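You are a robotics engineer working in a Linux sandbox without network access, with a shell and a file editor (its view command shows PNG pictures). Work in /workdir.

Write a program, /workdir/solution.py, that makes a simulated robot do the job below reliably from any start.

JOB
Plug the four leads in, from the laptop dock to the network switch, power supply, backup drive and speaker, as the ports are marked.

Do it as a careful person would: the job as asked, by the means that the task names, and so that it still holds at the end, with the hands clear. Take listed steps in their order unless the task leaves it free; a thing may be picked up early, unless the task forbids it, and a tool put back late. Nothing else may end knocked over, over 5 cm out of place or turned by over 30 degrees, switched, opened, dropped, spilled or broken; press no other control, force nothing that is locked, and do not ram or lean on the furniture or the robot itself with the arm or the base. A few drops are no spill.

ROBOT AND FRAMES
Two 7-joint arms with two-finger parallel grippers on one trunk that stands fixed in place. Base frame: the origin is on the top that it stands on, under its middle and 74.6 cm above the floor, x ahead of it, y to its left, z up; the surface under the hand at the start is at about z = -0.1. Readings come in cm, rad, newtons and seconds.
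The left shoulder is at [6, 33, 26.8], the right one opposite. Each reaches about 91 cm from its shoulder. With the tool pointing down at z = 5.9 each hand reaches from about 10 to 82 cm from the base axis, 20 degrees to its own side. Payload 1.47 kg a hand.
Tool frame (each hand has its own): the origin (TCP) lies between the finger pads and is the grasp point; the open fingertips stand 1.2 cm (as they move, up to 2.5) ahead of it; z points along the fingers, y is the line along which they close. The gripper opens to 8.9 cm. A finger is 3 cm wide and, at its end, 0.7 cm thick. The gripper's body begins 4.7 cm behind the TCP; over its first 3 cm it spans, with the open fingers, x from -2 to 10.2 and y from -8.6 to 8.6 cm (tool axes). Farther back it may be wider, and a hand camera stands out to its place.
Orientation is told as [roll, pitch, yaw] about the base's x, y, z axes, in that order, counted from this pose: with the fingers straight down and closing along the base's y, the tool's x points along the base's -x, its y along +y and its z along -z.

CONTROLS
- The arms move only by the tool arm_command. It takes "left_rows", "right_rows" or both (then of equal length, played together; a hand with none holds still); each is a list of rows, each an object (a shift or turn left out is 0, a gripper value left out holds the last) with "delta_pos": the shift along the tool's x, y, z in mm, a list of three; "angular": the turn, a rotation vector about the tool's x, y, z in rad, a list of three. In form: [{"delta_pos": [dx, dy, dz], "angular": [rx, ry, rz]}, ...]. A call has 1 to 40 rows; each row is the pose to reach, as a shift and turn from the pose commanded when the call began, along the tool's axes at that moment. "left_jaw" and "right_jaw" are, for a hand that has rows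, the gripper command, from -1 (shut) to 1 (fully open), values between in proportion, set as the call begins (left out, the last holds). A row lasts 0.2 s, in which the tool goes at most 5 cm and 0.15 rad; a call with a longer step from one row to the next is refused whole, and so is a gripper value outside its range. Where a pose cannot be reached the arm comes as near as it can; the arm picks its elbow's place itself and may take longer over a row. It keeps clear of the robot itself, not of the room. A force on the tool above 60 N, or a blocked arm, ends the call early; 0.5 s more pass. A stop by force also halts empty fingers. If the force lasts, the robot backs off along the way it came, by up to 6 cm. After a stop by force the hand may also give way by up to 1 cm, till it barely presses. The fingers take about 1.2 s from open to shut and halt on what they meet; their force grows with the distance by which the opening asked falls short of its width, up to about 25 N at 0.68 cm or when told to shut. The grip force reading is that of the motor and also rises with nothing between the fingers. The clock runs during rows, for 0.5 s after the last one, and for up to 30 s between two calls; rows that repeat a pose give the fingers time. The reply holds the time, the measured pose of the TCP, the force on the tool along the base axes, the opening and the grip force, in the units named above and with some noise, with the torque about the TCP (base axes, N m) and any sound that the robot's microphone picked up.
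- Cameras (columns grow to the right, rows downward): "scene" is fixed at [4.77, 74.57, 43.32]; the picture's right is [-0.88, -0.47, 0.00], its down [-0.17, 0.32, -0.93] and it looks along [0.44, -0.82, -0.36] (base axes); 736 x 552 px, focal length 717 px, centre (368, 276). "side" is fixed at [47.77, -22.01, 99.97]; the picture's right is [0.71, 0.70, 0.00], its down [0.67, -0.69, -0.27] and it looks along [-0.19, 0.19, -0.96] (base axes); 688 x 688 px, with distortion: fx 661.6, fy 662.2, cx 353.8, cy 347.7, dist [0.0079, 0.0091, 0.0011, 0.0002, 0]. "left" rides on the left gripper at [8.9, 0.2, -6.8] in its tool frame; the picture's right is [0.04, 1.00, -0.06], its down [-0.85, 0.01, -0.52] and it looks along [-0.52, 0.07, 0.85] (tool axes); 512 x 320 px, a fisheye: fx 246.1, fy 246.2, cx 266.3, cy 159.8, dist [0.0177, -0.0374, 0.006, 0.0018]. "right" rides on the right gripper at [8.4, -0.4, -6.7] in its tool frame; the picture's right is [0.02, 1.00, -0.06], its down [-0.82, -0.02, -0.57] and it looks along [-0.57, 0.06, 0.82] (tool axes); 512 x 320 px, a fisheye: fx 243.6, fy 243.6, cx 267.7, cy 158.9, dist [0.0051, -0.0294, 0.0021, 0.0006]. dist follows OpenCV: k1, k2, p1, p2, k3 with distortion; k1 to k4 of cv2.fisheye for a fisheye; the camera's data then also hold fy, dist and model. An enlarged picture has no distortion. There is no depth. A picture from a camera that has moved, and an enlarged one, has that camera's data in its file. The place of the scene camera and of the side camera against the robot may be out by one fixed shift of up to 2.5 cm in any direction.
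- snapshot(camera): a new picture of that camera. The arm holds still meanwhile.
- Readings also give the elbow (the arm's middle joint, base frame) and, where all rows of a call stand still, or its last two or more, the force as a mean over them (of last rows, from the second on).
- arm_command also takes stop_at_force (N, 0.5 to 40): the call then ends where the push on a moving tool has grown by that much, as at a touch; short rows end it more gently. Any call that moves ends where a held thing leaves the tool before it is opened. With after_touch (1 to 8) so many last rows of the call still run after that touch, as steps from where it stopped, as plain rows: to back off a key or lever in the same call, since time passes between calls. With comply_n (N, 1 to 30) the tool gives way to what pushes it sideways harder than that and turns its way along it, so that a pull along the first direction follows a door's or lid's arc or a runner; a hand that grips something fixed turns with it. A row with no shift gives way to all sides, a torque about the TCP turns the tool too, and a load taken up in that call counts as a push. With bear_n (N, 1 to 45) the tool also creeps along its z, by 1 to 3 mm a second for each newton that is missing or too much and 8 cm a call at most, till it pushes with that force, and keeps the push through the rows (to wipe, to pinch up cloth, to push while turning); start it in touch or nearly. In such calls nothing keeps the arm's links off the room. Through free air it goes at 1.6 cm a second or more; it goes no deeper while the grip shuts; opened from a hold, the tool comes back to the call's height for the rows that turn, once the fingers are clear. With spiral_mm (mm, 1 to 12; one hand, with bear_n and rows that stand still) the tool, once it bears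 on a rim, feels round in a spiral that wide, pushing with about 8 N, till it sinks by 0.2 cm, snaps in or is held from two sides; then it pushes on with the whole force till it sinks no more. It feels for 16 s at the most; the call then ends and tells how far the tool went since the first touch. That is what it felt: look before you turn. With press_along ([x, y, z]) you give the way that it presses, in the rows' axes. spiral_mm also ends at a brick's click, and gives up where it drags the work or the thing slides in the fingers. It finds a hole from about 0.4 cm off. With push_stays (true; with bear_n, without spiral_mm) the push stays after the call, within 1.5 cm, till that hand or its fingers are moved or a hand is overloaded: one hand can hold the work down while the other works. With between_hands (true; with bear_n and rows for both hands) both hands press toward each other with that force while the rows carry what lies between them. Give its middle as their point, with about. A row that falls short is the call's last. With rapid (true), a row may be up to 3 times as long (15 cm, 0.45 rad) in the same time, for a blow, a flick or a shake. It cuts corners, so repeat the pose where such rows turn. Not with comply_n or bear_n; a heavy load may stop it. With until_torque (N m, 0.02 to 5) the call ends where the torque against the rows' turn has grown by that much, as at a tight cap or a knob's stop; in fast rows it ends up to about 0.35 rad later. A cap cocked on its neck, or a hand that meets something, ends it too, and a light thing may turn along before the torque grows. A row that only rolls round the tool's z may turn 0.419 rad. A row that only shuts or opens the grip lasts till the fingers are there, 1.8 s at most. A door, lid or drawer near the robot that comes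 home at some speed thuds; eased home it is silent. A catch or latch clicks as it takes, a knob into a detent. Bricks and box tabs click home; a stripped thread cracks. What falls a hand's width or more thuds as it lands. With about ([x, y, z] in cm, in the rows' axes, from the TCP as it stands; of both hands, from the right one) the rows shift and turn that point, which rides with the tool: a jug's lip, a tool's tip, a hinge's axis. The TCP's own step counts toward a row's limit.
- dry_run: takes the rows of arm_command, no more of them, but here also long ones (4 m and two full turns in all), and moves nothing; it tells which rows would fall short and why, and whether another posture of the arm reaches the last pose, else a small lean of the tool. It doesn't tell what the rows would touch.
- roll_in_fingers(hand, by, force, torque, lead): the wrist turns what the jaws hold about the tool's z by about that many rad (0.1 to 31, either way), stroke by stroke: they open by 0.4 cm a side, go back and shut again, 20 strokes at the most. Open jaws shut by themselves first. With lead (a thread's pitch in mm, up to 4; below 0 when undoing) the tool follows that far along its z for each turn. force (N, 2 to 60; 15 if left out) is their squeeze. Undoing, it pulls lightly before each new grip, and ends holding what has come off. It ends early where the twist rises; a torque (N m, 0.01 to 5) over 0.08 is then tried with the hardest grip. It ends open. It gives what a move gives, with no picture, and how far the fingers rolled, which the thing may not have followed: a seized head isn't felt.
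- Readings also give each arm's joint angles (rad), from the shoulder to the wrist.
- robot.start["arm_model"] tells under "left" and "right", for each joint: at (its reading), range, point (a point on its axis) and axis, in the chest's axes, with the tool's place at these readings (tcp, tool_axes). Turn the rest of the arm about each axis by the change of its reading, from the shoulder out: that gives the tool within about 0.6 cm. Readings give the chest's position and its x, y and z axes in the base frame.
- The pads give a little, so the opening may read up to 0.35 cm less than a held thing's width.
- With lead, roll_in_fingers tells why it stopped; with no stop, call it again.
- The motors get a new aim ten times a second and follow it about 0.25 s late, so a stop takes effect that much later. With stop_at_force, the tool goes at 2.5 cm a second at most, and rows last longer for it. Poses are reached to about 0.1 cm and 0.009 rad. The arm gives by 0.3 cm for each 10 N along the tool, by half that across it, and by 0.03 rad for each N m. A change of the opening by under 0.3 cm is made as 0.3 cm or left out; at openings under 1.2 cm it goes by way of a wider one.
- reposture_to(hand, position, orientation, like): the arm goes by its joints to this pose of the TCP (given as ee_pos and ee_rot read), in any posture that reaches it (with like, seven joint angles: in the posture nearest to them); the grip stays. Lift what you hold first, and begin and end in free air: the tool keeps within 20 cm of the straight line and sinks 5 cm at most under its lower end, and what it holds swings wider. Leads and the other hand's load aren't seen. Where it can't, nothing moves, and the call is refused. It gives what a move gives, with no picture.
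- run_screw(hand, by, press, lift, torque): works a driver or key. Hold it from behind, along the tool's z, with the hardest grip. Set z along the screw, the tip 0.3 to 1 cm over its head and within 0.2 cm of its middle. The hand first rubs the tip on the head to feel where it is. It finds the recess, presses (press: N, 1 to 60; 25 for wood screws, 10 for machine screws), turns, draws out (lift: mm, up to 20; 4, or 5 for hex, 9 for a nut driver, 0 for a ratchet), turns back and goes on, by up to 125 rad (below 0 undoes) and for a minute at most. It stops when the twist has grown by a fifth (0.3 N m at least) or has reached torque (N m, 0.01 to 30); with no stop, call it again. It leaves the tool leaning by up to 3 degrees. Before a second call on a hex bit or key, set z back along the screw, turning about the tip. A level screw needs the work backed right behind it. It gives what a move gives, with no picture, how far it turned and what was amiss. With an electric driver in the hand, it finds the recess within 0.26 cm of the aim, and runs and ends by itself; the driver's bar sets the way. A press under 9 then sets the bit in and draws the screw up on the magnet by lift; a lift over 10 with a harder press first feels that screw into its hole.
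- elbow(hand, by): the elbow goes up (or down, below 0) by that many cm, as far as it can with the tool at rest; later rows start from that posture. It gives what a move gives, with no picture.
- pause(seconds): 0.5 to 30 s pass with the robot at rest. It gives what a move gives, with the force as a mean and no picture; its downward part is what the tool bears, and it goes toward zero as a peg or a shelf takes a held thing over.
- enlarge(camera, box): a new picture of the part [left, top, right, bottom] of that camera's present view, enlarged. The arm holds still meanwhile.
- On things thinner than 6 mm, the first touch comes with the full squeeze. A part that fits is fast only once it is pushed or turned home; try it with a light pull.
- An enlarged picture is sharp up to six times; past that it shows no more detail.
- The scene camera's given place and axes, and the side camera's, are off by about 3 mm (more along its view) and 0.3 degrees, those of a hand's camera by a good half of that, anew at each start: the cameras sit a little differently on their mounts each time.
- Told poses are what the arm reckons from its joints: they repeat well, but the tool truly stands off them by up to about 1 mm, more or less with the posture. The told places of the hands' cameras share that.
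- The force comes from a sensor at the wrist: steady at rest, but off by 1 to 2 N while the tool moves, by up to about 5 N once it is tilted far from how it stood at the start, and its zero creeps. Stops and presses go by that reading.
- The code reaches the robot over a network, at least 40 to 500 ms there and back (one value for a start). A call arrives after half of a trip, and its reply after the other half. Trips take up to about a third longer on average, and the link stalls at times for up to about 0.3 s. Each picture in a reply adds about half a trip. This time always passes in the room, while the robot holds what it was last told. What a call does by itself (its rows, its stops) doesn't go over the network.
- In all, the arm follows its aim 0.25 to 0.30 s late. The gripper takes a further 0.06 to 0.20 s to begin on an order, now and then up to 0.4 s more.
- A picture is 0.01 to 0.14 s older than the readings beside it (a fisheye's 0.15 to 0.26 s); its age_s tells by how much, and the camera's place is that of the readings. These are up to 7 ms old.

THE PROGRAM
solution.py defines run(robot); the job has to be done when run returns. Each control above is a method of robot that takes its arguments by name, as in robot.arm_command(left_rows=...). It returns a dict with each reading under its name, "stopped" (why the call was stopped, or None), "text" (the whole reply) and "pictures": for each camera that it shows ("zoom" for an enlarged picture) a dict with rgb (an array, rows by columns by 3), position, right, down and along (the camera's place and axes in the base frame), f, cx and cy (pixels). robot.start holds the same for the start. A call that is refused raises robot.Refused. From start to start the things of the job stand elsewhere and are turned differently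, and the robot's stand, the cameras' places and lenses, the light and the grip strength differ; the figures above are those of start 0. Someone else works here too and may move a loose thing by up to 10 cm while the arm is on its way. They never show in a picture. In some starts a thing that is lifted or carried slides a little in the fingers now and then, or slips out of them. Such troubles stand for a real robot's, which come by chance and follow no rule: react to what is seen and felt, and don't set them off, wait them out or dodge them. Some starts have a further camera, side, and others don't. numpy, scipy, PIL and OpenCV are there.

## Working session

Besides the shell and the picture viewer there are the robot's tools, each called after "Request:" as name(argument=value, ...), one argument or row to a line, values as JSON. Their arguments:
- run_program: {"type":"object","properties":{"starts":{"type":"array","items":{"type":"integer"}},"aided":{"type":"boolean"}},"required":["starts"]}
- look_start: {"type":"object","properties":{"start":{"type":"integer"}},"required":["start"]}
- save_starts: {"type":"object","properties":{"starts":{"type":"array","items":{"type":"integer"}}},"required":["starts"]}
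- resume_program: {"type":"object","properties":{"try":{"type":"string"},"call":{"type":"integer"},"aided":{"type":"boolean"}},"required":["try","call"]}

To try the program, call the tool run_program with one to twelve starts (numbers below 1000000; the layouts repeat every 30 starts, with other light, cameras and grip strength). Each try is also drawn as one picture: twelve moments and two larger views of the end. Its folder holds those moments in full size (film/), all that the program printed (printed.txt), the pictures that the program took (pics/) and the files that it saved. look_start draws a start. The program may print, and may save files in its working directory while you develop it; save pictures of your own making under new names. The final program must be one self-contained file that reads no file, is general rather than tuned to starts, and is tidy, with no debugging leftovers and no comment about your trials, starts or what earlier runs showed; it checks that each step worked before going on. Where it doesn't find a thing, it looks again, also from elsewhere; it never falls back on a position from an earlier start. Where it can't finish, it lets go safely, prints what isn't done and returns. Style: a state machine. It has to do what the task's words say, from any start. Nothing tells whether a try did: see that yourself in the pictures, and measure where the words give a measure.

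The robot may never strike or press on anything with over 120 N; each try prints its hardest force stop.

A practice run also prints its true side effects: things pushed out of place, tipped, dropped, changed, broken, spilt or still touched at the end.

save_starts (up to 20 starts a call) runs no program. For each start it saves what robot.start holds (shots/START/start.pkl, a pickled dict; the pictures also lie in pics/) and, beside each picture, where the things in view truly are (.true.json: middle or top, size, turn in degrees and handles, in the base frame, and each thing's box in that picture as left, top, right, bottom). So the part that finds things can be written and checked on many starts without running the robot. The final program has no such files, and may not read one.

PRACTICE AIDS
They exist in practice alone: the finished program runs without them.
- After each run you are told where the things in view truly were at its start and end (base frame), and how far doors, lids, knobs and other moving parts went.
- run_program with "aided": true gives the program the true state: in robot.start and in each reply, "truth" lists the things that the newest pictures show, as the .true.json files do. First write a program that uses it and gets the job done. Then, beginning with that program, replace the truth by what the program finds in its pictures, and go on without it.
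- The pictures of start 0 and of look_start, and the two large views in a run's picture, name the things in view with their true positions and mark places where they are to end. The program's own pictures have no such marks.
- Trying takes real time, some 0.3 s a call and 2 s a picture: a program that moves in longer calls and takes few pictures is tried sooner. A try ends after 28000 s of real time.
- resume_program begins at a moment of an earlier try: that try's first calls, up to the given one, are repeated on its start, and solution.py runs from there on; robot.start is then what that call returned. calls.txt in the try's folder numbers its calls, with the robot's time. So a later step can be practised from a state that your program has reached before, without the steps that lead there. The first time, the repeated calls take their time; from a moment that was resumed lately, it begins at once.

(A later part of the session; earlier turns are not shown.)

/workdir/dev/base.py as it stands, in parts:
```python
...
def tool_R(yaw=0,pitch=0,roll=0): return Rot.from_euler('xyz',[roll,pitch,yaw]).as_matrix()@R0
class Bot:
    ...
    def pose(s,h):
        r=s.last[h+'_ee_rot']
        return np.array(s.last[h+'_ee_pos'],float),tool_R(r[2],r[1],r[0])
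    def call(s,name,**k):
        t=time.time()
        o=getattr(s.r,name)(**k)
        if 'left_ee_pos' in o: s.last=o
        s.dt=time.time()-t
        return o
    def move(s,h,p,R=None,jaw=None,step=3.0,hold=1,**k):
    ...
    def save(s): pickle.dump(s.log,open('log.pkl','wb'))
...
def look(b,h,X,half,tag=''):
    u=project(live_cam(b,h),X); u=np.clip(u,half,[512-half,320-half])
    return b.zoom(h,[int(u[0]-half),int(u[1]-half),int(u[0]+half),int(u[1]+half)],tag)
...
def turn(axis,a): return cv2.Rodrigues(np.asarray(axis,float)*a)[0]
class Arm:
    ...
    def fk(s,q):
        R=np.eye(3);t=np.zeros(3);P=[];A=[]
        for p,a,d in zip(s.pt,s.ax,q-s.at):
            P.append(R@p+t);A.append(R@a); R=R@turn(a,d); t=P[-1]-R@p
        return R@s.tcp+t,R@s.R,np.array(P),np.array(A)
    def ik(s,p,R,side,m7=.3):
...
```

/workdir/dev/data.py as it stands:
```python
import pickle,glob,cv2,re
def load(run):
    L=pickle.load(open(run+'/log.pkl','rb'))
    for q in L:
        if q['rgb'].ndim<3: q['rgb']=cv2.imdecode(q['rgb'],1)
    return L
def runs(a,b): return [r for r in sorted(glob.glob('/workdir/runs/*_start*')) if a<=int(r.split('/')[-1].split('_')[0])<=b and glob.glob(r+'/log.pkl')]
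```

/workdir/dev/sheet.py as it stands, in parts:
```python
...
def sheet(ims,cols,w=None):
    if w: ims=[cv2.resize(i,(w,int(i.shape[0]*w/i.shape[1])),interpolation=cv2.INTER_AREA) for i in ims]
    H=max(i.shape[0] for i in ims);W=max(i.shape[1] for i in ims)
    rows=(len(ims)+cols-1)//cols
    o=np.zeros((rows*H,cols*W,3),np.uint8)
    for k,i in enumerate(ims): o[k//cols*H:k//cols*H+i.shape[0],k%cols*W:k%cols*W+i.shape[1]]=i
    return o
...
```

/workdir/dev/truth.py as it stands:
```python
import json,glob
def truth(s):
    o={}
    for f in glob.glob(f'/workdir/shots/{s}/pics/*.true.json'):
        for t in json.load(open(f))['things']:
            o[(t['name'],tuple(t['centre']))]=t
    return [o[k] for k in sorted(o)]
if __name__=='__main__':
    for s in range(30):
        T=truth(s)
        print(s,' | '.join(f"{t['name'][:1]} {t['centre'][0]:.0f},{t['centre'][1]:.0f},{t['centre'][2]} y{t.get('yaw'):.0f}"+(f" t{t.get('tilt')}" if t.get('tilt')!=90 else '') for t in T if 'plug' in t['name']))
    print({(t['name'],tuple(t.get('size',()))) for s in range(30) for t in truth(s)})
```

```bash
cd /workdir; cat dev/sheet.py; python dev/truth.py; ls runs/006_start0 runs/006_start0/film; sed -n '/^def things/,/^def run/p' solution.py
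```

```text
import pickle,cv2,numpy as np,sys
def sheet(ims,cols,w=None):
    if w: ims=[cv2.resize(i,(w,int(i.shape[0]*w/i.shape[1])),interpolation=cv2.INTER_AREA) for i in ims]
    H=max(i.shape[0] for i in ims);W=max(i.shape[1] for i in ims)
    rows=(len(ims)+cols-1)//cols
    o=np.zeros((rows*H,cols*W,3),np.uint8)
    for k,i in enumerate(ims): o[k//cols*H:k//cols*H+i.shape[0],k%cols*W:k%cols*W+i.shape[1]]=i
    return o
if __name__=='__main__':
    for a in (0,12):
        ims=[]
        for s in range(a,a+12):
            d=pickle.load(open(f'shots/{s}/start.pkl','rb'))
            i=d['pictures']['scene']['rgb'][:,:,::-1].copy()
            cv2.putText(i,str(s),(10,40),0,1.3,(0,255,255),3); ims.append(i)
        cv2.imwrite(f'out/scene{a}.png',sheet(ims,4,490))
    for s in range(30):
        d=pickle.load(open(f'shots/{s}/start.pkl','rb'))
        print(s,d['left_ee_pos'],d['right_ee_pos'],d['chest position'],{c:(p['position'].tolist(),p['f'],p['rgb'].shape[:2]) for c,p in d['pictures'].items() if c in('scene','side')})
0 d 44,-18,0.4 y-44 | d 49,-12,0.4 y-109 | n 30,26,0.5 y-94 | n 37,-1,0.5 y-101 | p 37,5,0.5 y-30 | p 40,14,0.5 y-64 | s 32,-7,0.5 y-36 | s 49,-29,0.5 y-17
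1 d 30,-25,0.5 y-55 | d 36,-15,0.5 y-136 | n 35,27,0.6 y-47 | n 42,2,0.6 y-73 | p 30,7,0.6 y-108 | p 42,16,0.6 y-93 | s 41,-8,0.6 y-141 | s 42,-35,0.6 y-98
2 d 41,-14,0.2 y-139 | d 44,-21,0.2 y-93 | n 42,0,0.4 y-92 | n 43,32,0.4 y-92 | p 33,6,0.3 y-109 | p 34,13,0.3 y-70 | s 43,-30,0.3 y-50 | s 45,4,0.3 y-91
3 d 34,-13,0.1 y-79 | d 44,-27,0.1 y-111 | n 33,29,0.2 y-119 | n 39,4,0.2 y-59 | p 31,14,0.2 y-83 | p 37,-1,0.2 y-114 t88 | s 26,-8,0.2 y-36 | s 49,-32,0.2 y4
4 d 41,-25,-0.1 y-137 | d 42,-10,-0.1 y-168 | n 35,35,0.0 y-109 | n 42,5,0.0 y-67 | p 33,12,0.0 y-153 | p 40,23,0.0 y-154 | s 27,-26,0.0 y-107 | s 31,5,0.0 y-107 t87
5 d 40,-18,-0.2 y-115 | d 48,-10,-0.2 y-88 | n 36,41,-0.1 y-101 | n 37,10,-0.1 y-92 | p 39,18,-0.1 y-101 | p 46,29,-0.1 y-71 | s 43,-1,-0.1 y-83 | s 44,-22,-0.1 y-82
6 d 30,-12,0.1 y-113 | d 34,-21,0.1 y-31 | n 20,26,0.3 y-61 | n 28,0,0.3 y-81 | p 40,-1,0.2 y-93 | p 41,11,0.2 y-101 | s 33,-4,0.2 y-33 | s 40,-41,0.2 y-98
7 d 41,-19,-0.3 y-112 | d 42,-8,-0.3 y-99 | n 39,11,-0.1 y-127 t88 | n 41,45,-0.2 y-91 | p 36,26,-0.2 y-59 | p 40,15,-0.2 y-69 | s 39,-28,-0.2 y-97 | s 44,0,-0.2 y-166
8 d 34,-19,-0.2 y-90 | d 36,-8,-0.2 y-93 | n 30,3,0.0 y-109 | n 36,32,0.0 y-105 | p 31,19,-0.1 y-48 | p 32,12,-0.1 y-8 | s 35,-1,-0.1 y-69 | s 38,-33,-0.1 y-87
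9 d 37,-2,0.2 y-92 | d 38,-17,0.2 y-64 | n 25,10,0.3 y-99 | n 48,40,0.3 y-79 | p 44,30,0.3 y-51 | p 46,16,0.3 y-88 | s 36,-32,0.3 y-96 | s 40,3,0.3 y-71
10 d 28,-25,-0.4 y-84 | d 29,-7,-0.4 y-48 | n 30,10,-0.2 y-86 | n 49,27,-0.2 y-167 | p 38,10,-0.3 y-124 | p 42,20,-0.3 y-145 | s 28,3,-0.3 y-91 | s 31,-35,-0.3 y-135
11 d 34,-17,-0.3 y-91 | d 38,-8,-0.3 y-92 | n 33,3,-0.1 y-138 | n 37,32,-0.1 y-155 | p 34,11,-0.2 y-83 | p 36,14,-0.2 y-150 | s 30,-38,-0.2 y-125 | s 34,-6,-0.2 y-92
12 d 40,-1,0.3 y-109 | d 43,9,0.3 y-107 | n 24,23,0.5 y-67 | n 38,56,0.5 y-98 | p 31,28,0.4 y-88 | p 33,38,0.4 y-117 | s 38,-12,0.4 y-48 | s 42,28,0.4 y-49
13 d 36,-4,0.2 y-121 | d 38,-15,0.2 y-109 | n 24,13,0.3 y-168 | n 40,33,0.3 y-123 | p 49,15,0.3 y-148 | p 52,26,0.3 y-106 | s 28,-25,0.3 y-68 | s 37,1,0.3 y-120
14 d 28,-13,0.0 y-133 | d 31,-4,0.0 y-172 | n 35,32,0.1 y-38 | n 42,1,0.1 y-79 | p 43,22,0.1 y-57 | p 43,7,0.1 y-123 | s 24,-24,0.1 y-120 | s 36,-1,0.1 y-95 t88
15 d 41,-4,-0.1 y-43 | d 42,-23,-0.1 y-71 | n 28,5,0.0 y-100 | n 47,35,0.0 y-90 | p 51,14,0.0 y-127 | p 51,27,0.0 y-105 | s 34,4,0.0 y-71 | s 37,-31,0.0 y-113
16 d 36,-9,-0.4 y-55 | d 37,-16,-0.4 y-29 | n 33,9,-0.3 y-66 | n 36,39,-0.3 y-136 | p 34,17,-0.3 y-57 | p 36,3,-0.3 y-81 | s 35,0,-0.3 y-108 | s 38,-34,-0.3 y-106
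17 d 31,-22,0.4 y-97 | d 38,-8,0.4 y-71 | n 30,-1,0.6 y-113 | n 35,27,0.6 y-95 | p 29,7,0.5 y-158 | p 39,14,0.5 y-130 | s 17,-8,0.5 y-17 | s 33,-40,0.5 y-66
18 d 37,-21,-0.1 y-81 | d 42,-8,-0.1 y-99 | n 43,13,0.0 y-100 | n 43,45,0.0 y-61 | p 34,7,0.0 y-107 | p 36,22,0.0 y-99 | s 32,-32,0.0 y-99 | s 42,0,0.0 y-63
19 d 37,-14,0.3 y-46 | d 39,-5,0.3 y-60 | n 34,30,0.5 y-97 | n 41,6,0.5 y-72 | p 27,15,0.4 y-59 | p 37,19,0.4 y-108 | s 30,-1,0.4 y-84 | s 33,-31,0.4 y-84
20 d 33,-20,0.0 y-117 | d 36,-9,0.0 y-112 | n 32,36,0.1 y-57 | n 41,2,0.1 y-46 | p 31,7,0.1 y-94 | p 36,19,0.1 y-109 | s 39,-3,0.1 y-95 | s 42,-34,0.1 y-91
21 d 40,-11,0.1 y-100 | d 42,2,0.1 y-100 | n 37,7,0.3 y-61 | n 42,34,0.3 y-47 | p 39,17,0.2 y-158 | p 48,25,0.2 y-124 | s 36,-5,0.3 y-128 t88 | s 45,-28,0.2 y-61
22 d 32,-21,0.3 y-149 | d 40,-12,0.3 y-154 | n 47,24,0.5 y-65 | n 60,-4,0.5 y-63 | p 41,13,0.5 y-123 t88 | p 46,4,0.4 y-120 | s 42,-27,0.4 y-68 | s 43,-1,0.4 y-147
23 d 28,-4,0.1 y-30 | d 36,-17,0.1 y-124 | n 34,26,0.2 y-112 | n 41,-2,0.2 y-91 | p 29,6,0.2 y-142 | p 39,12,0.2 y-102 | s 38,-12,0.2 y-146 | s 44,-38,0.2 y-141
24 d 30,-17,0.1 y-145 t89 | d 42,-5,0.1 y-92 | n 32,2,0.3 y-52 | n 46,31,0.3 y-137 | p 38,20,0.2 y-101 | p 42,7,0.2 y-120 | s 45,-29,0.2 y-112 | s 46,1,0.2 y-97
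25 d 46,-19,0.3 y-83 | d 53,-25,0.3 y-62 | n 19,24,0.5 y-59 | n 37,-10,0.5 y-53 | p 35,21,0.4 y-69 | p 38,8,0.4 y-26 | s 45,-7,0.4 y-87 | s 51,-37,0.4 y-88
26 d 37,4,0.0 y-118 | d 45,-6,0.0 y-89 | n 30,51,0.1 y-119 | n 38,19,0.1 y-118 | p 35,38,0.1 y-95 | p 38,29,0.1 y-82 | s 38,-20,0.1 y-55 | s 40,10,0.1 y-102
27 d 41,-2,0.2 y-22 | d 43,-18,0.2 y-16 | n 33,40,0.3 y-124 | n 42,5,0.3 y-88 | p 36,25,0.3 y-86 | p 42,13,0.3 y-116 | s 35,-5,0.3 y-61 | s 41,-33,0.3 y-100
28 d 32,-17,0.4 y-72 | d 33,-7,0.4 y-101 | n 26,-2,0.7 y-138 t84 | n 46,26,0.5 y-86 | p 37,8,0.5 y-126 | p 46,19,0.5 y-122 | s 28,4,0.5 y-88 t89 | s 36,-25,0.5 y-84
29 d 32,-4,0.0 y-106 | d 35,8,0.0 y-106 | n 32,-1,0.1 y-125 t88 | n 34,33,0.1 y-87 | p 39,15,0.1 y-114 | p 44,27,0.1 y-114 | s 29,-23,0.1 y-115 | s 42,5,0.1 y-115
{('network lead', ()), ('network plug', (1.5, 1.3, 5.0)), ('sound plug', (1.2, 1.2, 5.1)), ('drive plug', (1.7, 1.0, 4.8)), ('drive lead', ()), ('power plug', (1.2, 1.2, 4.8)), ('sound lead', ()), ('power lead', ())}
runs/006_start0:
calls.txt
film
film.png
log.pkl
pics
printed.txt
solution.py

runs/006_start0/film:
00_0s.png
01_16s.png
02_34s.png
03_50s.png
04_66s.png
05_87s.png
06_119s.png
07_142s.png
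08_169s.png
09_203s.png
10_243s.png
11_288s.png
def things(o):
    t=o['truth']; return t if isinstance(t,list) else t['things']
def best(b,h,p,R):
    A=Arm(b.model,h); o=[]
    for s in(-1,1):
        q,e,el=A.ik(np.array(p,float),R,s); o.append((e*10+abs(q[2])+abs(q[4])*.5,s))
    return min(o)
def run(robot):
```

```bash
cd /workdir && python - <<'E'
import sys; sys.path.insert(0,'dev')
import data,cv2
from sheet import sheet
ims=[]
for r in data.runs(9,9):
    L=data.load(r)
    print(r,len(L),''.join(q['tag'][0] for q in L))
    ims+= [L[3]['rgb'][:,:,::-1],L[8]['rgb'][:,:,::-1]]
cv2.imwrite('out/show.png',sheet(ims,4,480))
E
```

```text
/workdir/runs/009_start31 29 AAAAAAAAAABBBBBBCCCFFPPPPPPPP
/workdir/runs/009_start32 29 AAAAAAAAAABBBBBBCCCFFPPPPPPPP
/workdir/runs/009_start33 29 AAAAAAAAAABBBBBBCCCFFPPPPPPPP
/workdir/runs/009_start34 29 AAAAAAAAAABBBBBBCCCFFPPPPPPPP
/workdir/runs/009_start37 29 AAAAAAAAAABBBBBBCCCFFPPPPPPPP
/workdir/runs/009_start40 29 AAAAAAAAAABBBBBBCCCFFPPPPPPPP
/workdir/runs/009_start42 28 AAAAAAAAAABBBBBBCCCFFPPPPPPP
/workdir/runs/009_start43 29 AAAAAAAAAABBBBBBCCCFFPPPPPPPP
```

View /workdir/out/show.png

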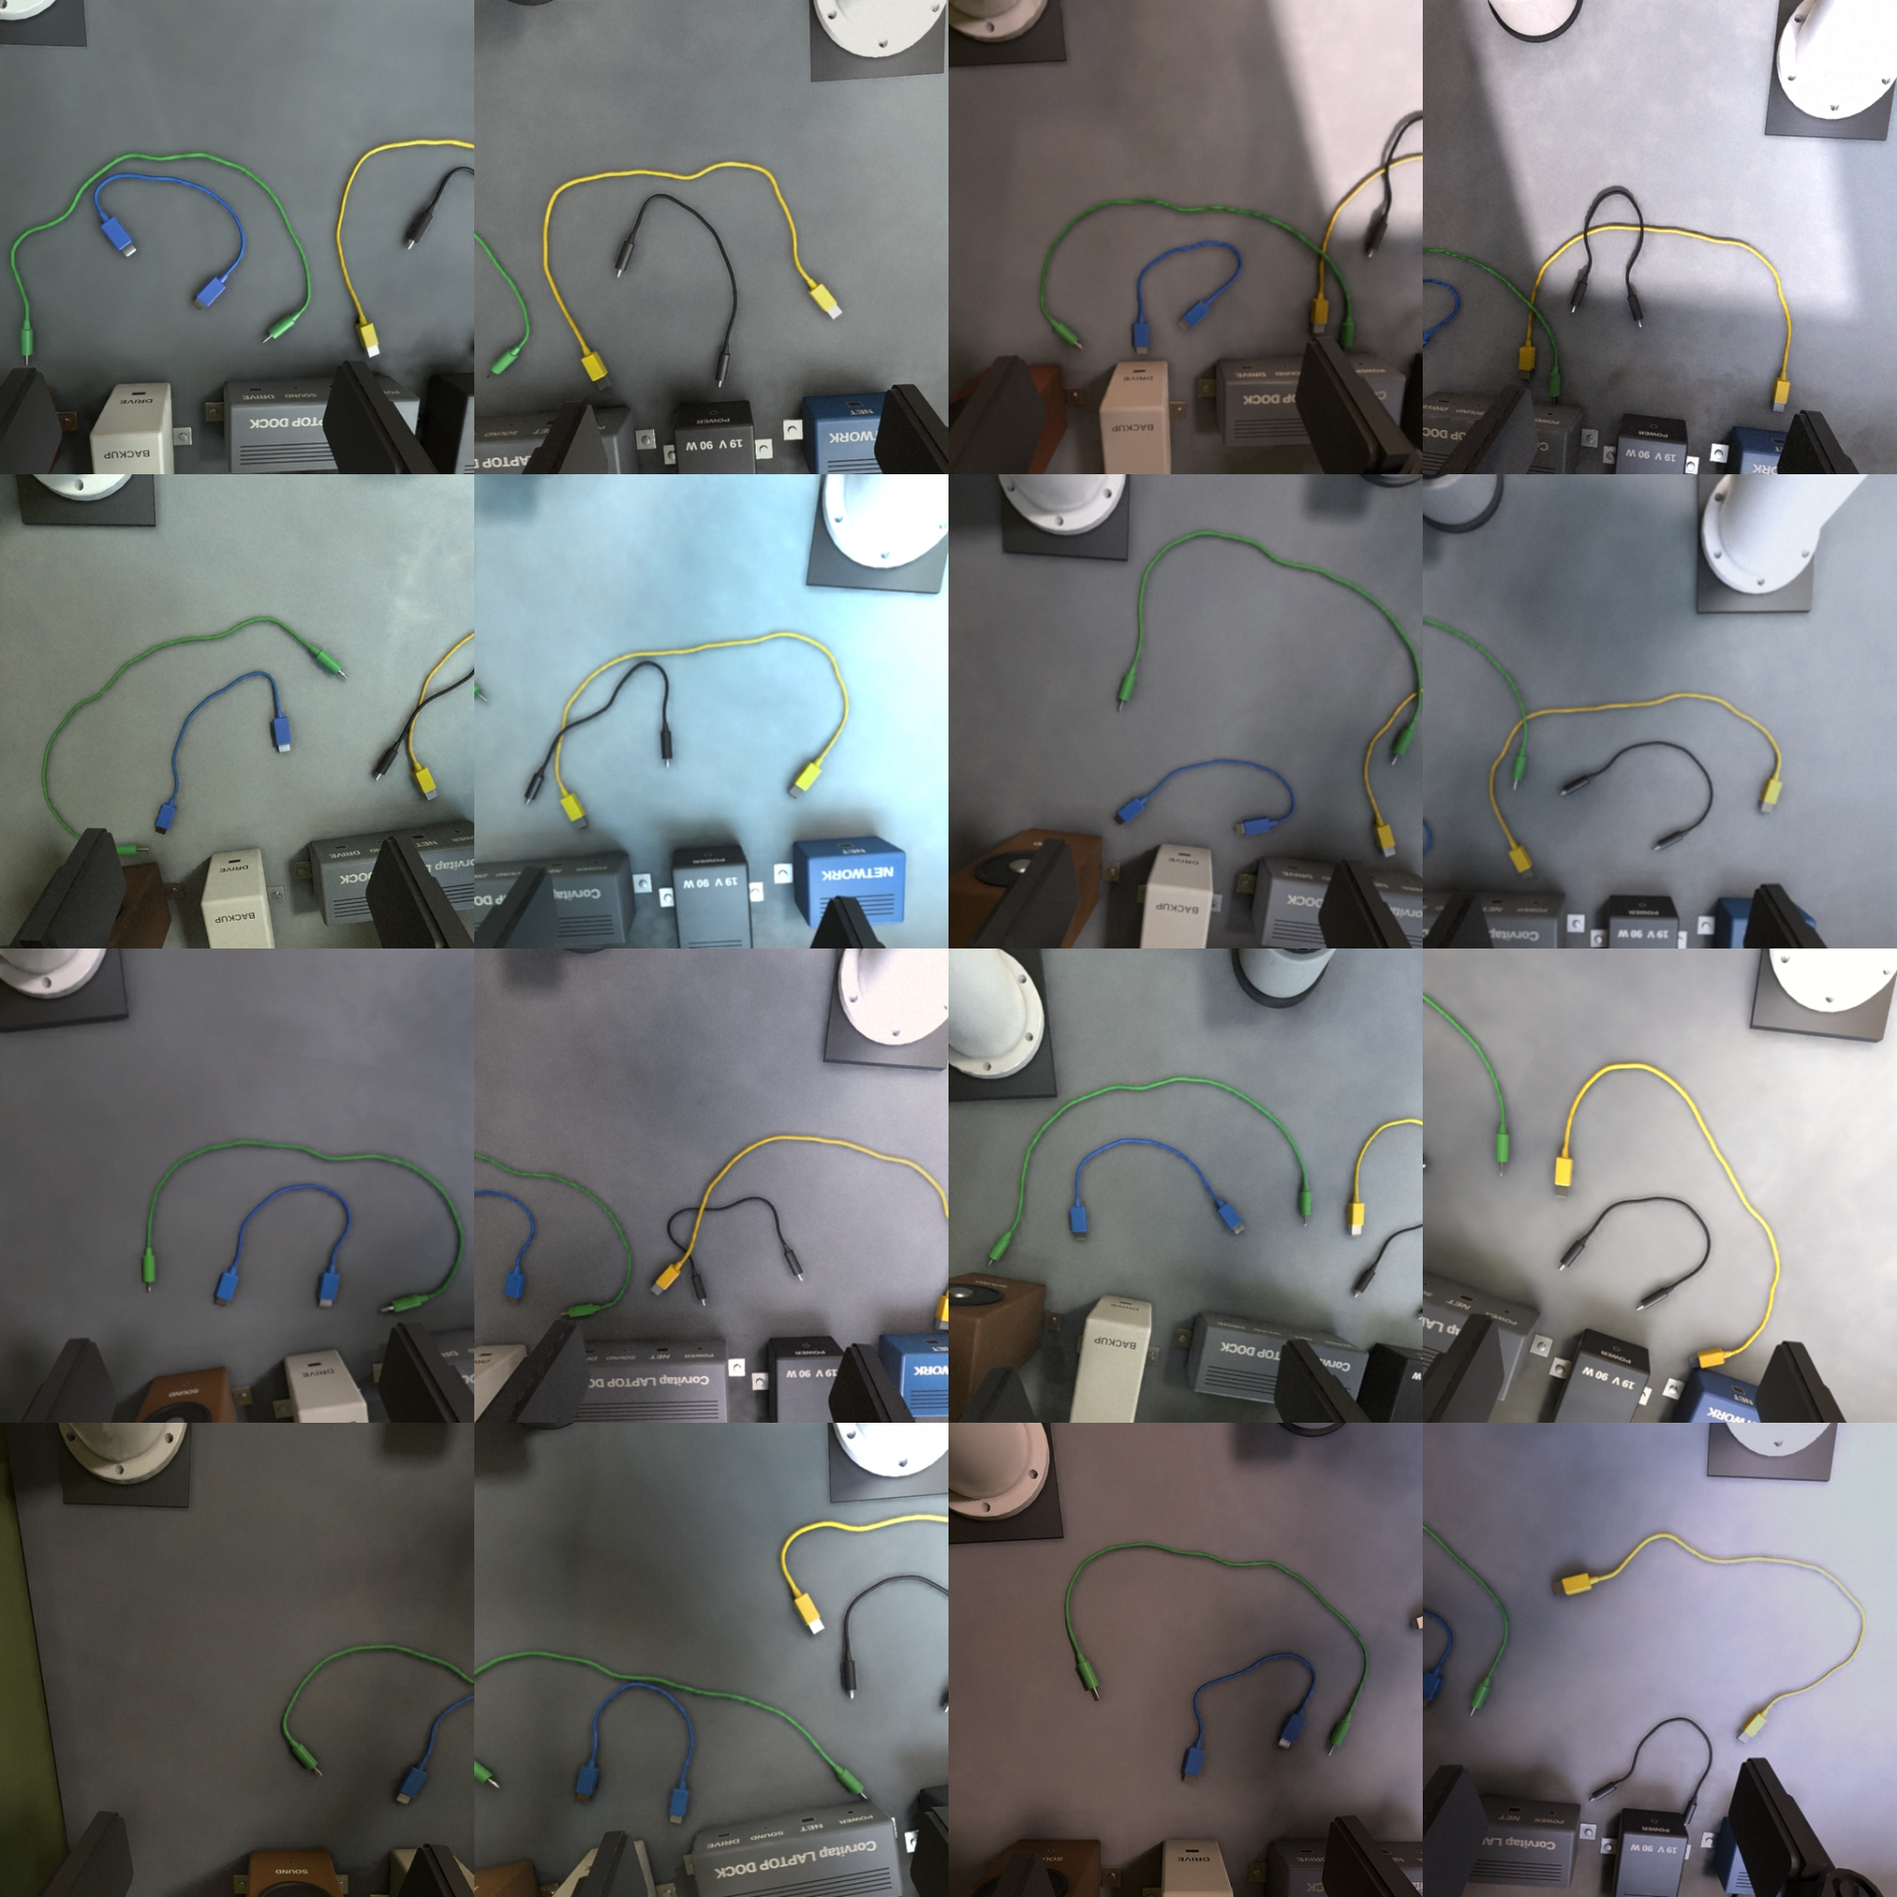

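```bash
cd /workdir && python - <<'E'
import sys; sys.path.insert(0,'dev')
import data,cv2
from sheet import sheet
ims=[]
for r in data.runs(9,9):
    L=data.load(r)
    ims+= [q['rgb'][106:406,106:406,::-1] for q in L if q['tag']=='P' and 'power' in q['aim']['name']]
for r in data.runs(9,9)[:4]:
    L=data.load(r)
    ims+= [cv2.resize(q['rgb'][:,:,::-1],(300,300)) for q in L if q['tag']=='F']
cv2.imwrite('out/show.png',sheet(ims,6))
E
```

```text
(no output)
```

View /workdir/out/show.png

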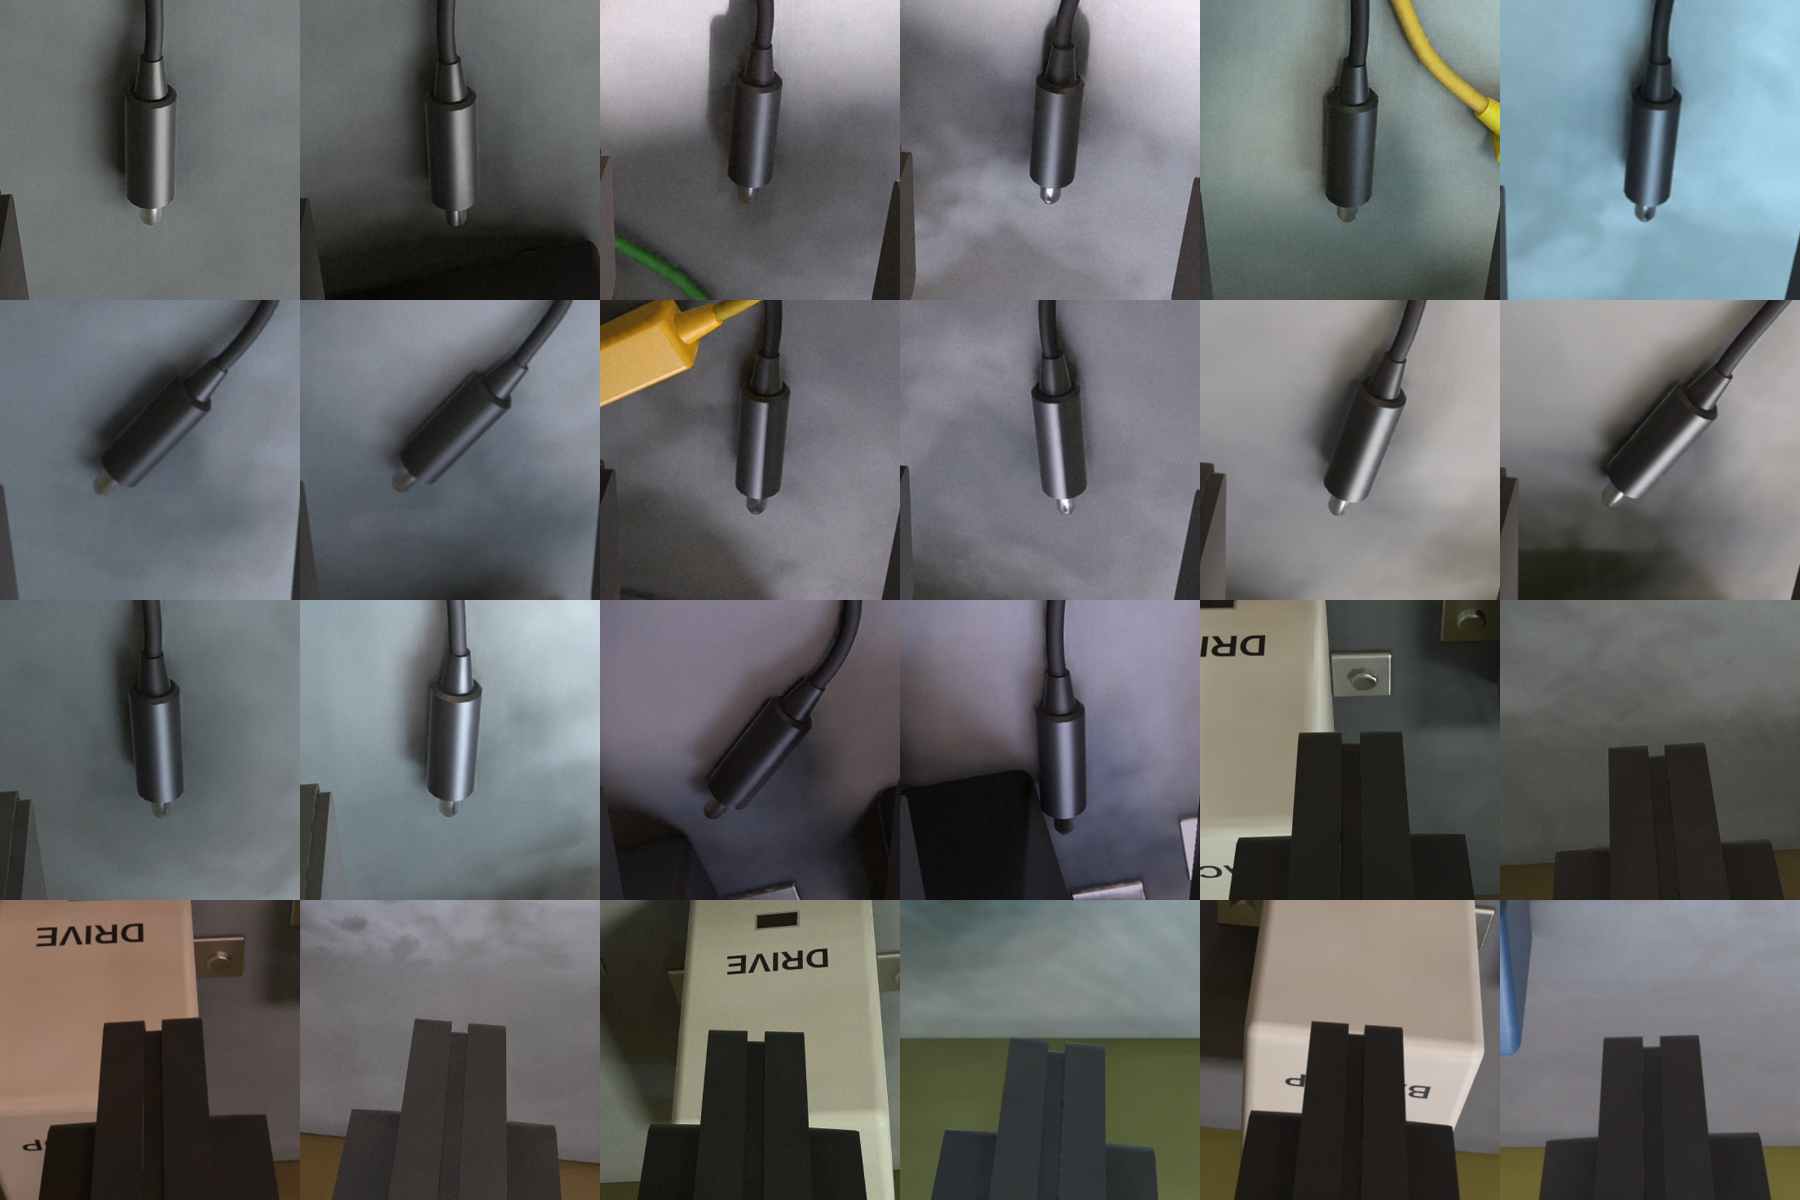

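```bash
cd /workdir && cat > dev/t7.py <<'E'
from base import *
np.set_printoptions(precision=2,suppress=True,linewidth=200)
st=pickle.load(open('/workdir/shots/0/start.pkl','rb'))
A=Arm(st,'left'); print(A.lim.T); t,Q,P,Ax=A.fk(np.zeros(7)); print(np.c_[P,Ax],t,Q)
print(Arm(st,'right').fk(np.zeros(7))[2:][0].T)
for z in(2.5,6,10,20,30):
  for pitch in (0,.3,-.36):
    print(z,pitch,[ (r,*A.ik(np.array([6+r,33,z]),tool_R(0,pitch)@turn([0,0,1],1.5),-1)[0][[3,5]].round(1).tolist()) for r in (8,12,16,20,24,28,36,50,60,66,70,74) if min(A.ik(np.array([6+r,33,z]),tool_R(0,pitch)@turn([0,0,1],1.5),s)[1] for s in(-1,1))<.05])
for pitch in(0,-.36):
 for r in (25,38):
  for yaw in(.8,.4,0,-.4,-.8):
    q,e,el=A.ik(np.array([6+r,33,4]),tool_R(yaw,pitch),-1); print(pitch,r,yaw,q,round(e,2),el)
print([k for k in st])
E
cd dev && python t7.py; grep -i -n "snap\|spiral" ../runs/006_start0/printed.txt | cut -c1-260 | head -8
```

```text
[[-3.05 -2.02 -3.05 -0.05 -3.05 -1.66 -3.05]
 [ 3.05  2.06  3.05  3.16  3.05  3.11  3.05]]
[[  6.    33.01  26.8    0.     0.    -1.  ]
 [  6.    33.01  26.8   -0.     1.     0.  ]
 [  6.    33.01  56.1   -0.    -0.    -1.  ]
 [ 11.25  33.01  56.11   0.     1.     0.  ]
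 [  3.5   33.01  90.36  -0.     0.    -1.  ]
 [  3.5   33.01  90.36   0.     1.     0.  ]
 [ -4.1   33.01 100.06  -0.     0.    -1.  ]] [ -4.11  33.02 115.04] [[-1. -0.  0.]
 [ 0. -1. -0.]
 [-0. -0.  1.]]
[[  6.     6.     6.    11.26   3.5    3.5   -4.1 ]
 [-32.99 -32.99 -32.99 -32.99 -32.99 -32.99 -32.99]
 [ 26.8   26.8   56.1   56.1   90.34  90.34 100.04]]
2.5 0 [(12, 3.0, -0.4), (16, 2.8, -0.4), (20, 2.7, -0.5), (24, 2.6, -0.5), (28, 2.4, -0.5), (36, 2.1, -0.6), (50, 1.4, -0.9), (60, 0.5, -1.5), (66, 0.5, -1.4), (70, 0.5, -1.3)]
2.5 0.3 [(16, 2.6, -0.6), (20, 2.5, -0.7), (24, 2.3, -0.9), (28, 2.1, -0.8), (36, 1.8, -1.0), (50, 0.6, -1.5), (60, 0.5, -1.5)]
2.5 -0.36 [(20, 3.0, -0.1), (24, 2.9, -0.1), (28, 2.7, -0.1), (36, 2.5, -0.1), (50, 1.9, -0.4), (60, 1.4, -0.7), (66, 0.7, -0.9), (70, 0.5, -1.1), (74, 0.5, -1.0)]
6 0 [(12, 2.9, -0.5), (16, 2.8, -0.5), (20, 2.7, -0.5), (24, 2.5, -0.6), (28, 2.4, -0.6), (36, 2.1, -0.7), (50, 1.4, -1.1), (60, 0.5, -1.5), (66, 0.5, -1.4), (70, 0.5, -1.3)]
6 0.3 [(12, 2.9, 2.3), (16, 2.8, 2.3), (20, 2.5, -0.9), (24, 2.3, -0.9), (28, 2.1, -0.9), (36, 1.8, -1.1), (50, 0.7, -1.5), (60, 0.5, -1.5)]
6 -0.36 [(20, 3.0, -0.2), (24, 2.9, -0.2), (28, 2.8, -0.2), (36, 2.4, -0.3), (50, 1.9, -0.5), (60, 1.3, -0.7), (66, 0.6, -1.0), (70, 0.5, -1.2), (74, 0.5, -1.1)]
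10 0 [(20, 2.6, -0.7), (24, 2.5, -0.7), (28, 2.4, -0.7), (36, 2.1, -0.8), (50, 1.3, -1.1), (60, 0.5, -1.5), (66, 0.5, -1.5), (70, 0.5, -1.4)]
10 0.3 [(12, 2.9, 2.3), (16, 2.8, 2.3), (20, 2.4, -0.9), (24, 2.3, -1.0), (28, 2.1, -1.0), (36, 1.8, -1.1), (50, 0.8, -1.5), (60, 0.5, -1.5)]
10 -0.36 [(24, 2.8, -0.4), (28, 2.7, -0.4), (36, 2.4, -0.4), (50, 1.8, -0.6), (60, 1.3, -0.8), (66, 0.4, -1.2), (70, 0.5, -1.2), (74, 0.5, -1.1)]
20 0 [(8, 2.9, 2.3), (12, 2.8, 2.4), (16, 2.7, 2.4), (20, 2.6, 2.5), (24, 2.5, 2.6), (28, 2.4, 2.6), (36, 2.1, 2.8), (50, 1.2, -1.3), (60, 0.5, -1.5), (66, 0.5, -1.5), (70, 0.5, -1.5)]
20 0.3 [(8, 2.8, 2.3), (12, 2.7, 2.4), (16, 2.5, 2.4), (20, 2.4, 2.5), (24, 2.3, 2.6), (28, 2.1, 2.6), (36, 1.7, 2.9), (50, 0.9, -1.5), (60, 0.5, -1.5)]
20 -0.36 [(24, 2.7, 2.6), (28, 2.7, 2.6), (36, 2.3, -0.7), (50, 1.7, -0.8), (60, 1.1, -1.0), (66, 0.5, -1.4), (70, 0.5, -1.3), (74, 0.5, -1.2)]
30 0 [(8, 2.5, 2.5), (12, 2.5, 2.6), (16, 2.4, 2.6), (20, 2.4, 2.6), (24, 2.2, 2.7), (28, 2.1, 2.9), (36, 1.9, 3.0), (50, 0.9, -1.5), (60, 0.5, -1.5), (66, 0.5, -1.5)]
30 0.3 [(8, 2.5, 2.4), (12, 2.4, 2.4), (16, 2.3, 2.5), (20, 2.2, 2.6), (24, 2.1, 2.7), (28, 2.0, 2.8), (36, 1.7, 3.0), (50, 1.0, -1.5)]
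30 -0.36 [(8, 2.6, 2.5), (12, 2.6, 2.7), (16, 2.5, 2.8), (20, 2.5, 2.7), (24, 2.5, 2.8), (28, 2.3, 3.0), (36, 2.0, -1.0), (50, 1.4, -1.1), (60, 0.5, -1.5), (66, 0.5, -1.5), (70, 0.5, -1.4), (74, 0.5, -1.3)]
0 25 0.8 [ 0.   -0.32 -0.    3.02 -0.    0.45 -2.34] 0.0 [ 1.65 33.01 56.25]
0 25 0.4 [ 0.   -0.32 -0.    3.02 -0.    0.45 -2.74] 0.0 [ 1.66 33.01 56.25]
0 25 0 [ 0.6  -0.4  -0.77  2.99 -0.58  0.52 -2.75] 0.0 [ 1.49 40.46 55.27]
0 25 -0.4 [ 1.06 -0.84 -1.34  2.92 -1.16  0.91 -2.75] 0.0 [ 0.15 53.88 47.21]
0 25 -0.8 [ 1.41 -1.9  -1.45  2.85 -1.57  2.01 -2.75] 2.95 [ 6.79 61.37 17.78]
0 38 0.8 [ 0.    0.09 -0.    2.58 -0.    0.48 -2.34] 0.0 [13.78 33.01 55.54]
0 38 0.4 [-0.06  0.09  0.06  2.58 -0.01  0.48 -2.73] 0.0 [13.78 33.18 55.54]
0 38 0 [-1.27  0.29  1.21  2.55 -0.53  0.55 -2.75] 0.0 [13.64 41.15 54.4 ]
0 38 -0.4 [-1.49  0.82  1.45  2.48 -1.12  0.93 -2.75] 0.0 [12.86 54.36 46.39]
0 38 -0.8 [-1.44  1.53  1.63  2.48 -1.57  1.64 -2.75] 3.9 [14.94 61.36 28.36]
-0.36 25 0.8 [ 1.15 -0.89 -1.25  3.04 -1.56  1.07 -1.1 ] 0.36 [ 1.6  54.88 46.52]
-0.36 25 0.4 [-0.97 -0.32  0.83  2.9  -2.23 -0.18 -0.61] 0.0 [ 5.82 25.89 55.71]
-0.36 25 0 [-0.09 -0.19 -0.24  2.91 -2.39 -0.1  -1.07] 0.0 [ 5.46 34.21 56.54]
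-0.36 25 -0.4 [-0.78 -0.12  0.16  3.03 -1.7  -0.33 -2.42] 0.0 [ 7.67 33.47 56.52]
-0.36 25 -0.8 [-0.26  0.04 -0.36  2.83 -2.09 -0.43 -2.42] 0.0 [11.37 36.38 55.89]
-0.36 38 0.8 [ 0.    0.05  0.    2.68 -1.02  0.3  -1.37] 0.0 [12.64 33.   55.82]
-0.36 38 0.4 [-0.01  0.05 -0.12  2.71 -1.22  0.1  -1.66] 0.0 [12.74 33.68 55.79]
-0.36 38 0 [ 0.04  0.06 -0.22  2.8  -0.77 -0.11 -2.54] 0.0 [12.99 33.88 55.73]
-0.36 38 -0.4 [-1.53  0.36  1.19  2.71 -1.2   0.08 -2.75] 0.0 [11.4  44.95 53.53]
-0.36 38 -0.8 [-0.08  0.35 -0.3   2.33 -2.18 -0.53 -2.01] 0.0 [20.52 35.67 52.65]
['stopped', 'text', 'clock', 'left_ee_pos', 'left_ee_rot', 'left_wrist_force', 'left_wrist_torque', 'left_opening', 'left_grasp_force', 'left_joint angles', 'left_elbow', 'right_ee_pos', 'right_ee_rot', 'right_wrist_force', 'right_wrist_torque', 'right_opening', 'right_grasp_force', 'right_joint angles', 'right_elbow', 'chest position', 'chest axes', 'pictures', 'arm_model']
6:spiral 0.18 [46.22, 3.02, 4.87] [0.01, 0.058, 0.222] [-0.7, -0.4, 0.0] 1.54 24.7 25.7 ['the left tool went since the first touch: [1.33, 0.21, 0.23]', 'heard: snap', 'stopped in row 5 (left hand): it sank and bears again, or is held from two sides; the comma
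13:heard: snap
26:spiral 0.29 [39.18, 33.56, 4.79] [-0.005, 0.059, 0.227] [0.2, -0.2, 0.0] 1.47 25.5 64.2 ['the left tool went since the first touch: [1.01, 0.21, 0.12]', 'heard: snap', 'stopped in row 5 (left hand): it sank and bears again, or is held from two sides; the co
32:heard: snap
45:spiral 0.14 [45.17, 7.31, 4.95] [0.01, 0.049, 0.22] [-0.7, -1.0, -0.8] 1.22 25.5 102.1 ['the left tool went since the first touch: [1.02, 0.09, 0.25]', 'heard: snap', 'stopped in row 5 (left hand): it sank and bears again, or is held from two sides; the com
52:heard: snap
65:spiral 0.21 [42.4, 19.41, 4.83] [0.004, 0.042, 0.22] [-0.3, 0.2, -0.9] 1.15 24.9 141.6 ['the left tool went since the first touch: [1.03, 0.1, 0.22]', 'heard: snap', 'stopped in row 5 (left hand): it sank and bears again, or is held from two sides; the comm
72:heard: snap
```

View /workdir/runs/006_start0/film/10_243s.png

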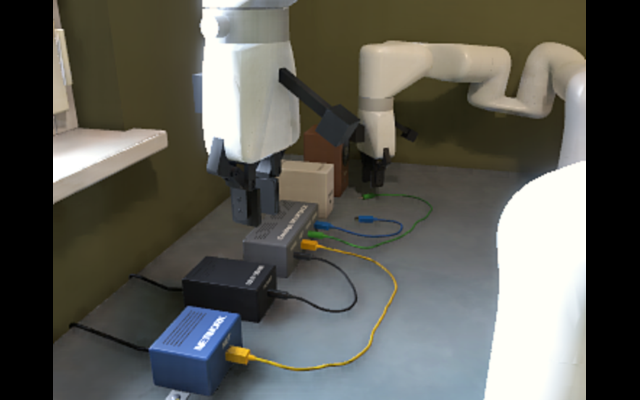

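```bash
cd /workdir && cat > dev/t7.py <<'E'
from base import *
np.set_printoptions(precision=2,suppress=True,linewidth=200)
st=pickle.load(open('/workdir/shots/0/start.pkl','rb'))
A=Arm(st,'left')
for p in ([32,17,26],[32,33,26],[28,40,26]):
  for sw in (6,10):
    p=np.array(p,float);R=tool_R(0); az=np.arctan2(p[1]-33,p[0]-6); lat=np.array([-np.sin(az),np.cos(az),0])
    def f(q):
        t,Q,P,_=A.fk(q); return np.r_[(t-p)*20,cv2.Rodrigues(Q@R.T)[0].ravel()*400,(P[3]-P[0])@lat-sw]
    for q0 in ([-az-1,.3,1,2.2,2.8,-1,0],[-az-1,.3,1,2.2,-2.8,-1,0],[-az+1,-.4,-1,2.2,2.8,-1,0],[-az+1,-.4,-1,2.2,-2.8,-1,0]):
        r=least_squares(f,q0,bounds=A.lim.T)
        if r.cost<.01: print(p,sw,r.x,A.fk(r.x)[2][3])
E
cd dev && python t7.py
```

```text
[32. 17. 26.] 6 [-1.18  0.24  1.92  2.03  2.9  -1.21  0.84] [12.58 36.   55.68]
[32. 17. 26.] 6 [ 1.96 -0.24 -1.22  2.03  2.9  -1.21  0.84] [12.58 36.   55.68]
[32. 17. 26.] 10 [-1.01  0.41  1.89  2.04  2.74 -1.26  1.04] [15.56 38.87 54.38]
[32. 17. 26.] 10 [ 2.13 -0.41 -1.25  2.04  2.74 -1.26  1.04] [15.56 38.87 54.38]
[32. 33. 26.] 6 [-2.25  0.3   2.43  2.18  2.93 -1.2   0.28] [ 5.55 39.01 55.96]
[32. 33. 26.] 6 [ 0.89 -0.3  -0.71  2.18  2.93 -1.2   0.28] [ 5.55 39.01 55.96]
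[32. 33. 26.] 10 [-1.93  0.43  2.24  2.19  2.79 -1.24  0.47] [ 6.61 43.01 54.84]
[32. 33. 26.] 10 [ 1.21 -0.43 -0.9   2.19  2.79 -1.24  0.47] [ 6.61 43.01 54.84]
[28. 40. 26.] 6 [-2.77  0.37  2.64  2.27  2.95 -1.21 -0.03] [ 0.95 37.7  55.77]
[28. 40. 26.] 6 [ 0.37 -0.37 -0.5   2.27  2.95 -1.21 -0.03] [ 0.95 37.7  55.76]
[28. 40. 26.] 10 [-2.44  0.47  2.44  2.28  2.83 -1.24  0.16] [ 0.76 41.84 54.75]
[28. 40. 26.] 10 [ 0.7  -0.47 -0.7   2.28  2.83 -1.24  0.15] [ 0.76 41.83 54.75]
```

```bash
cd /workdir && cat dev/base.py > solution.py && cat >> solution.py <<'E'
def run(robot):
    b=Bot(robot);Z=np.array([0,0,1.])
    def pr(h,t): print(t,h[0],b.last[h+'_ee_pos'],np.round(b.last[h+'_joint angles'],1).tolist(),np.round(b.last[h+'_elbow']).tolist(),round(b.last['clock']),(b.last['stopped'] or '')[:50])
    for h,s in(('right',-1),('left',1)):
        b.call('reposture_to',hand=h,position=[30,s*30,27],orientation=[0,0,0],like=[1.4*s,-.45,-1*s,2.1,2.7*s,-1.25,.6*s]); pr(h,'rep')
    for h,s in(('right',-1),('left',1)):
        b.move(h,[27,s*14,19],tool_R(0)); 
        for y in(-4.6,4.6):
            p,R=b.pose(h); look(b,h,p+R@np.array([0.3,y,.8]),45,'F')
        if robot.start['left_ee_pos'][0]==37.3:
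          for p,yaw,pit in(([33,s*19,19],0,-.35),([40,-s*8,10],0,0),([36,s*10,6],1.5,0),([36,s*10,6],-1.5,0),([34,s*33,6],0,0),([38,s*33,8] if s>0 else [44,-33,5],0,-.36),([32,s*33,5],0,-.36),([32,s*33,5],1,-.36),([32,s*33,5],-1,-.36),([33,s*42,6],0,0),([20,s*26,6],.5*s,0),([30,s*30,27],0,0)):
            b.move(h,p,tool_R(yaw,pit)); pr(h,(yaw,pit))
        else: b.move(h,[30,s*30,27])
    o=b.call('enlarge',camera='left',box=[0,0,100,100]); print(list(o))
    print(b.call('dry_run',left_rows=[{'delta_pos':[-800,0,0]}]))
    for q in b.log: q['rgb']=cv2.imencode('.png',q['rgb'])[1]
    b.save()
E
```

```text
(no output)
```

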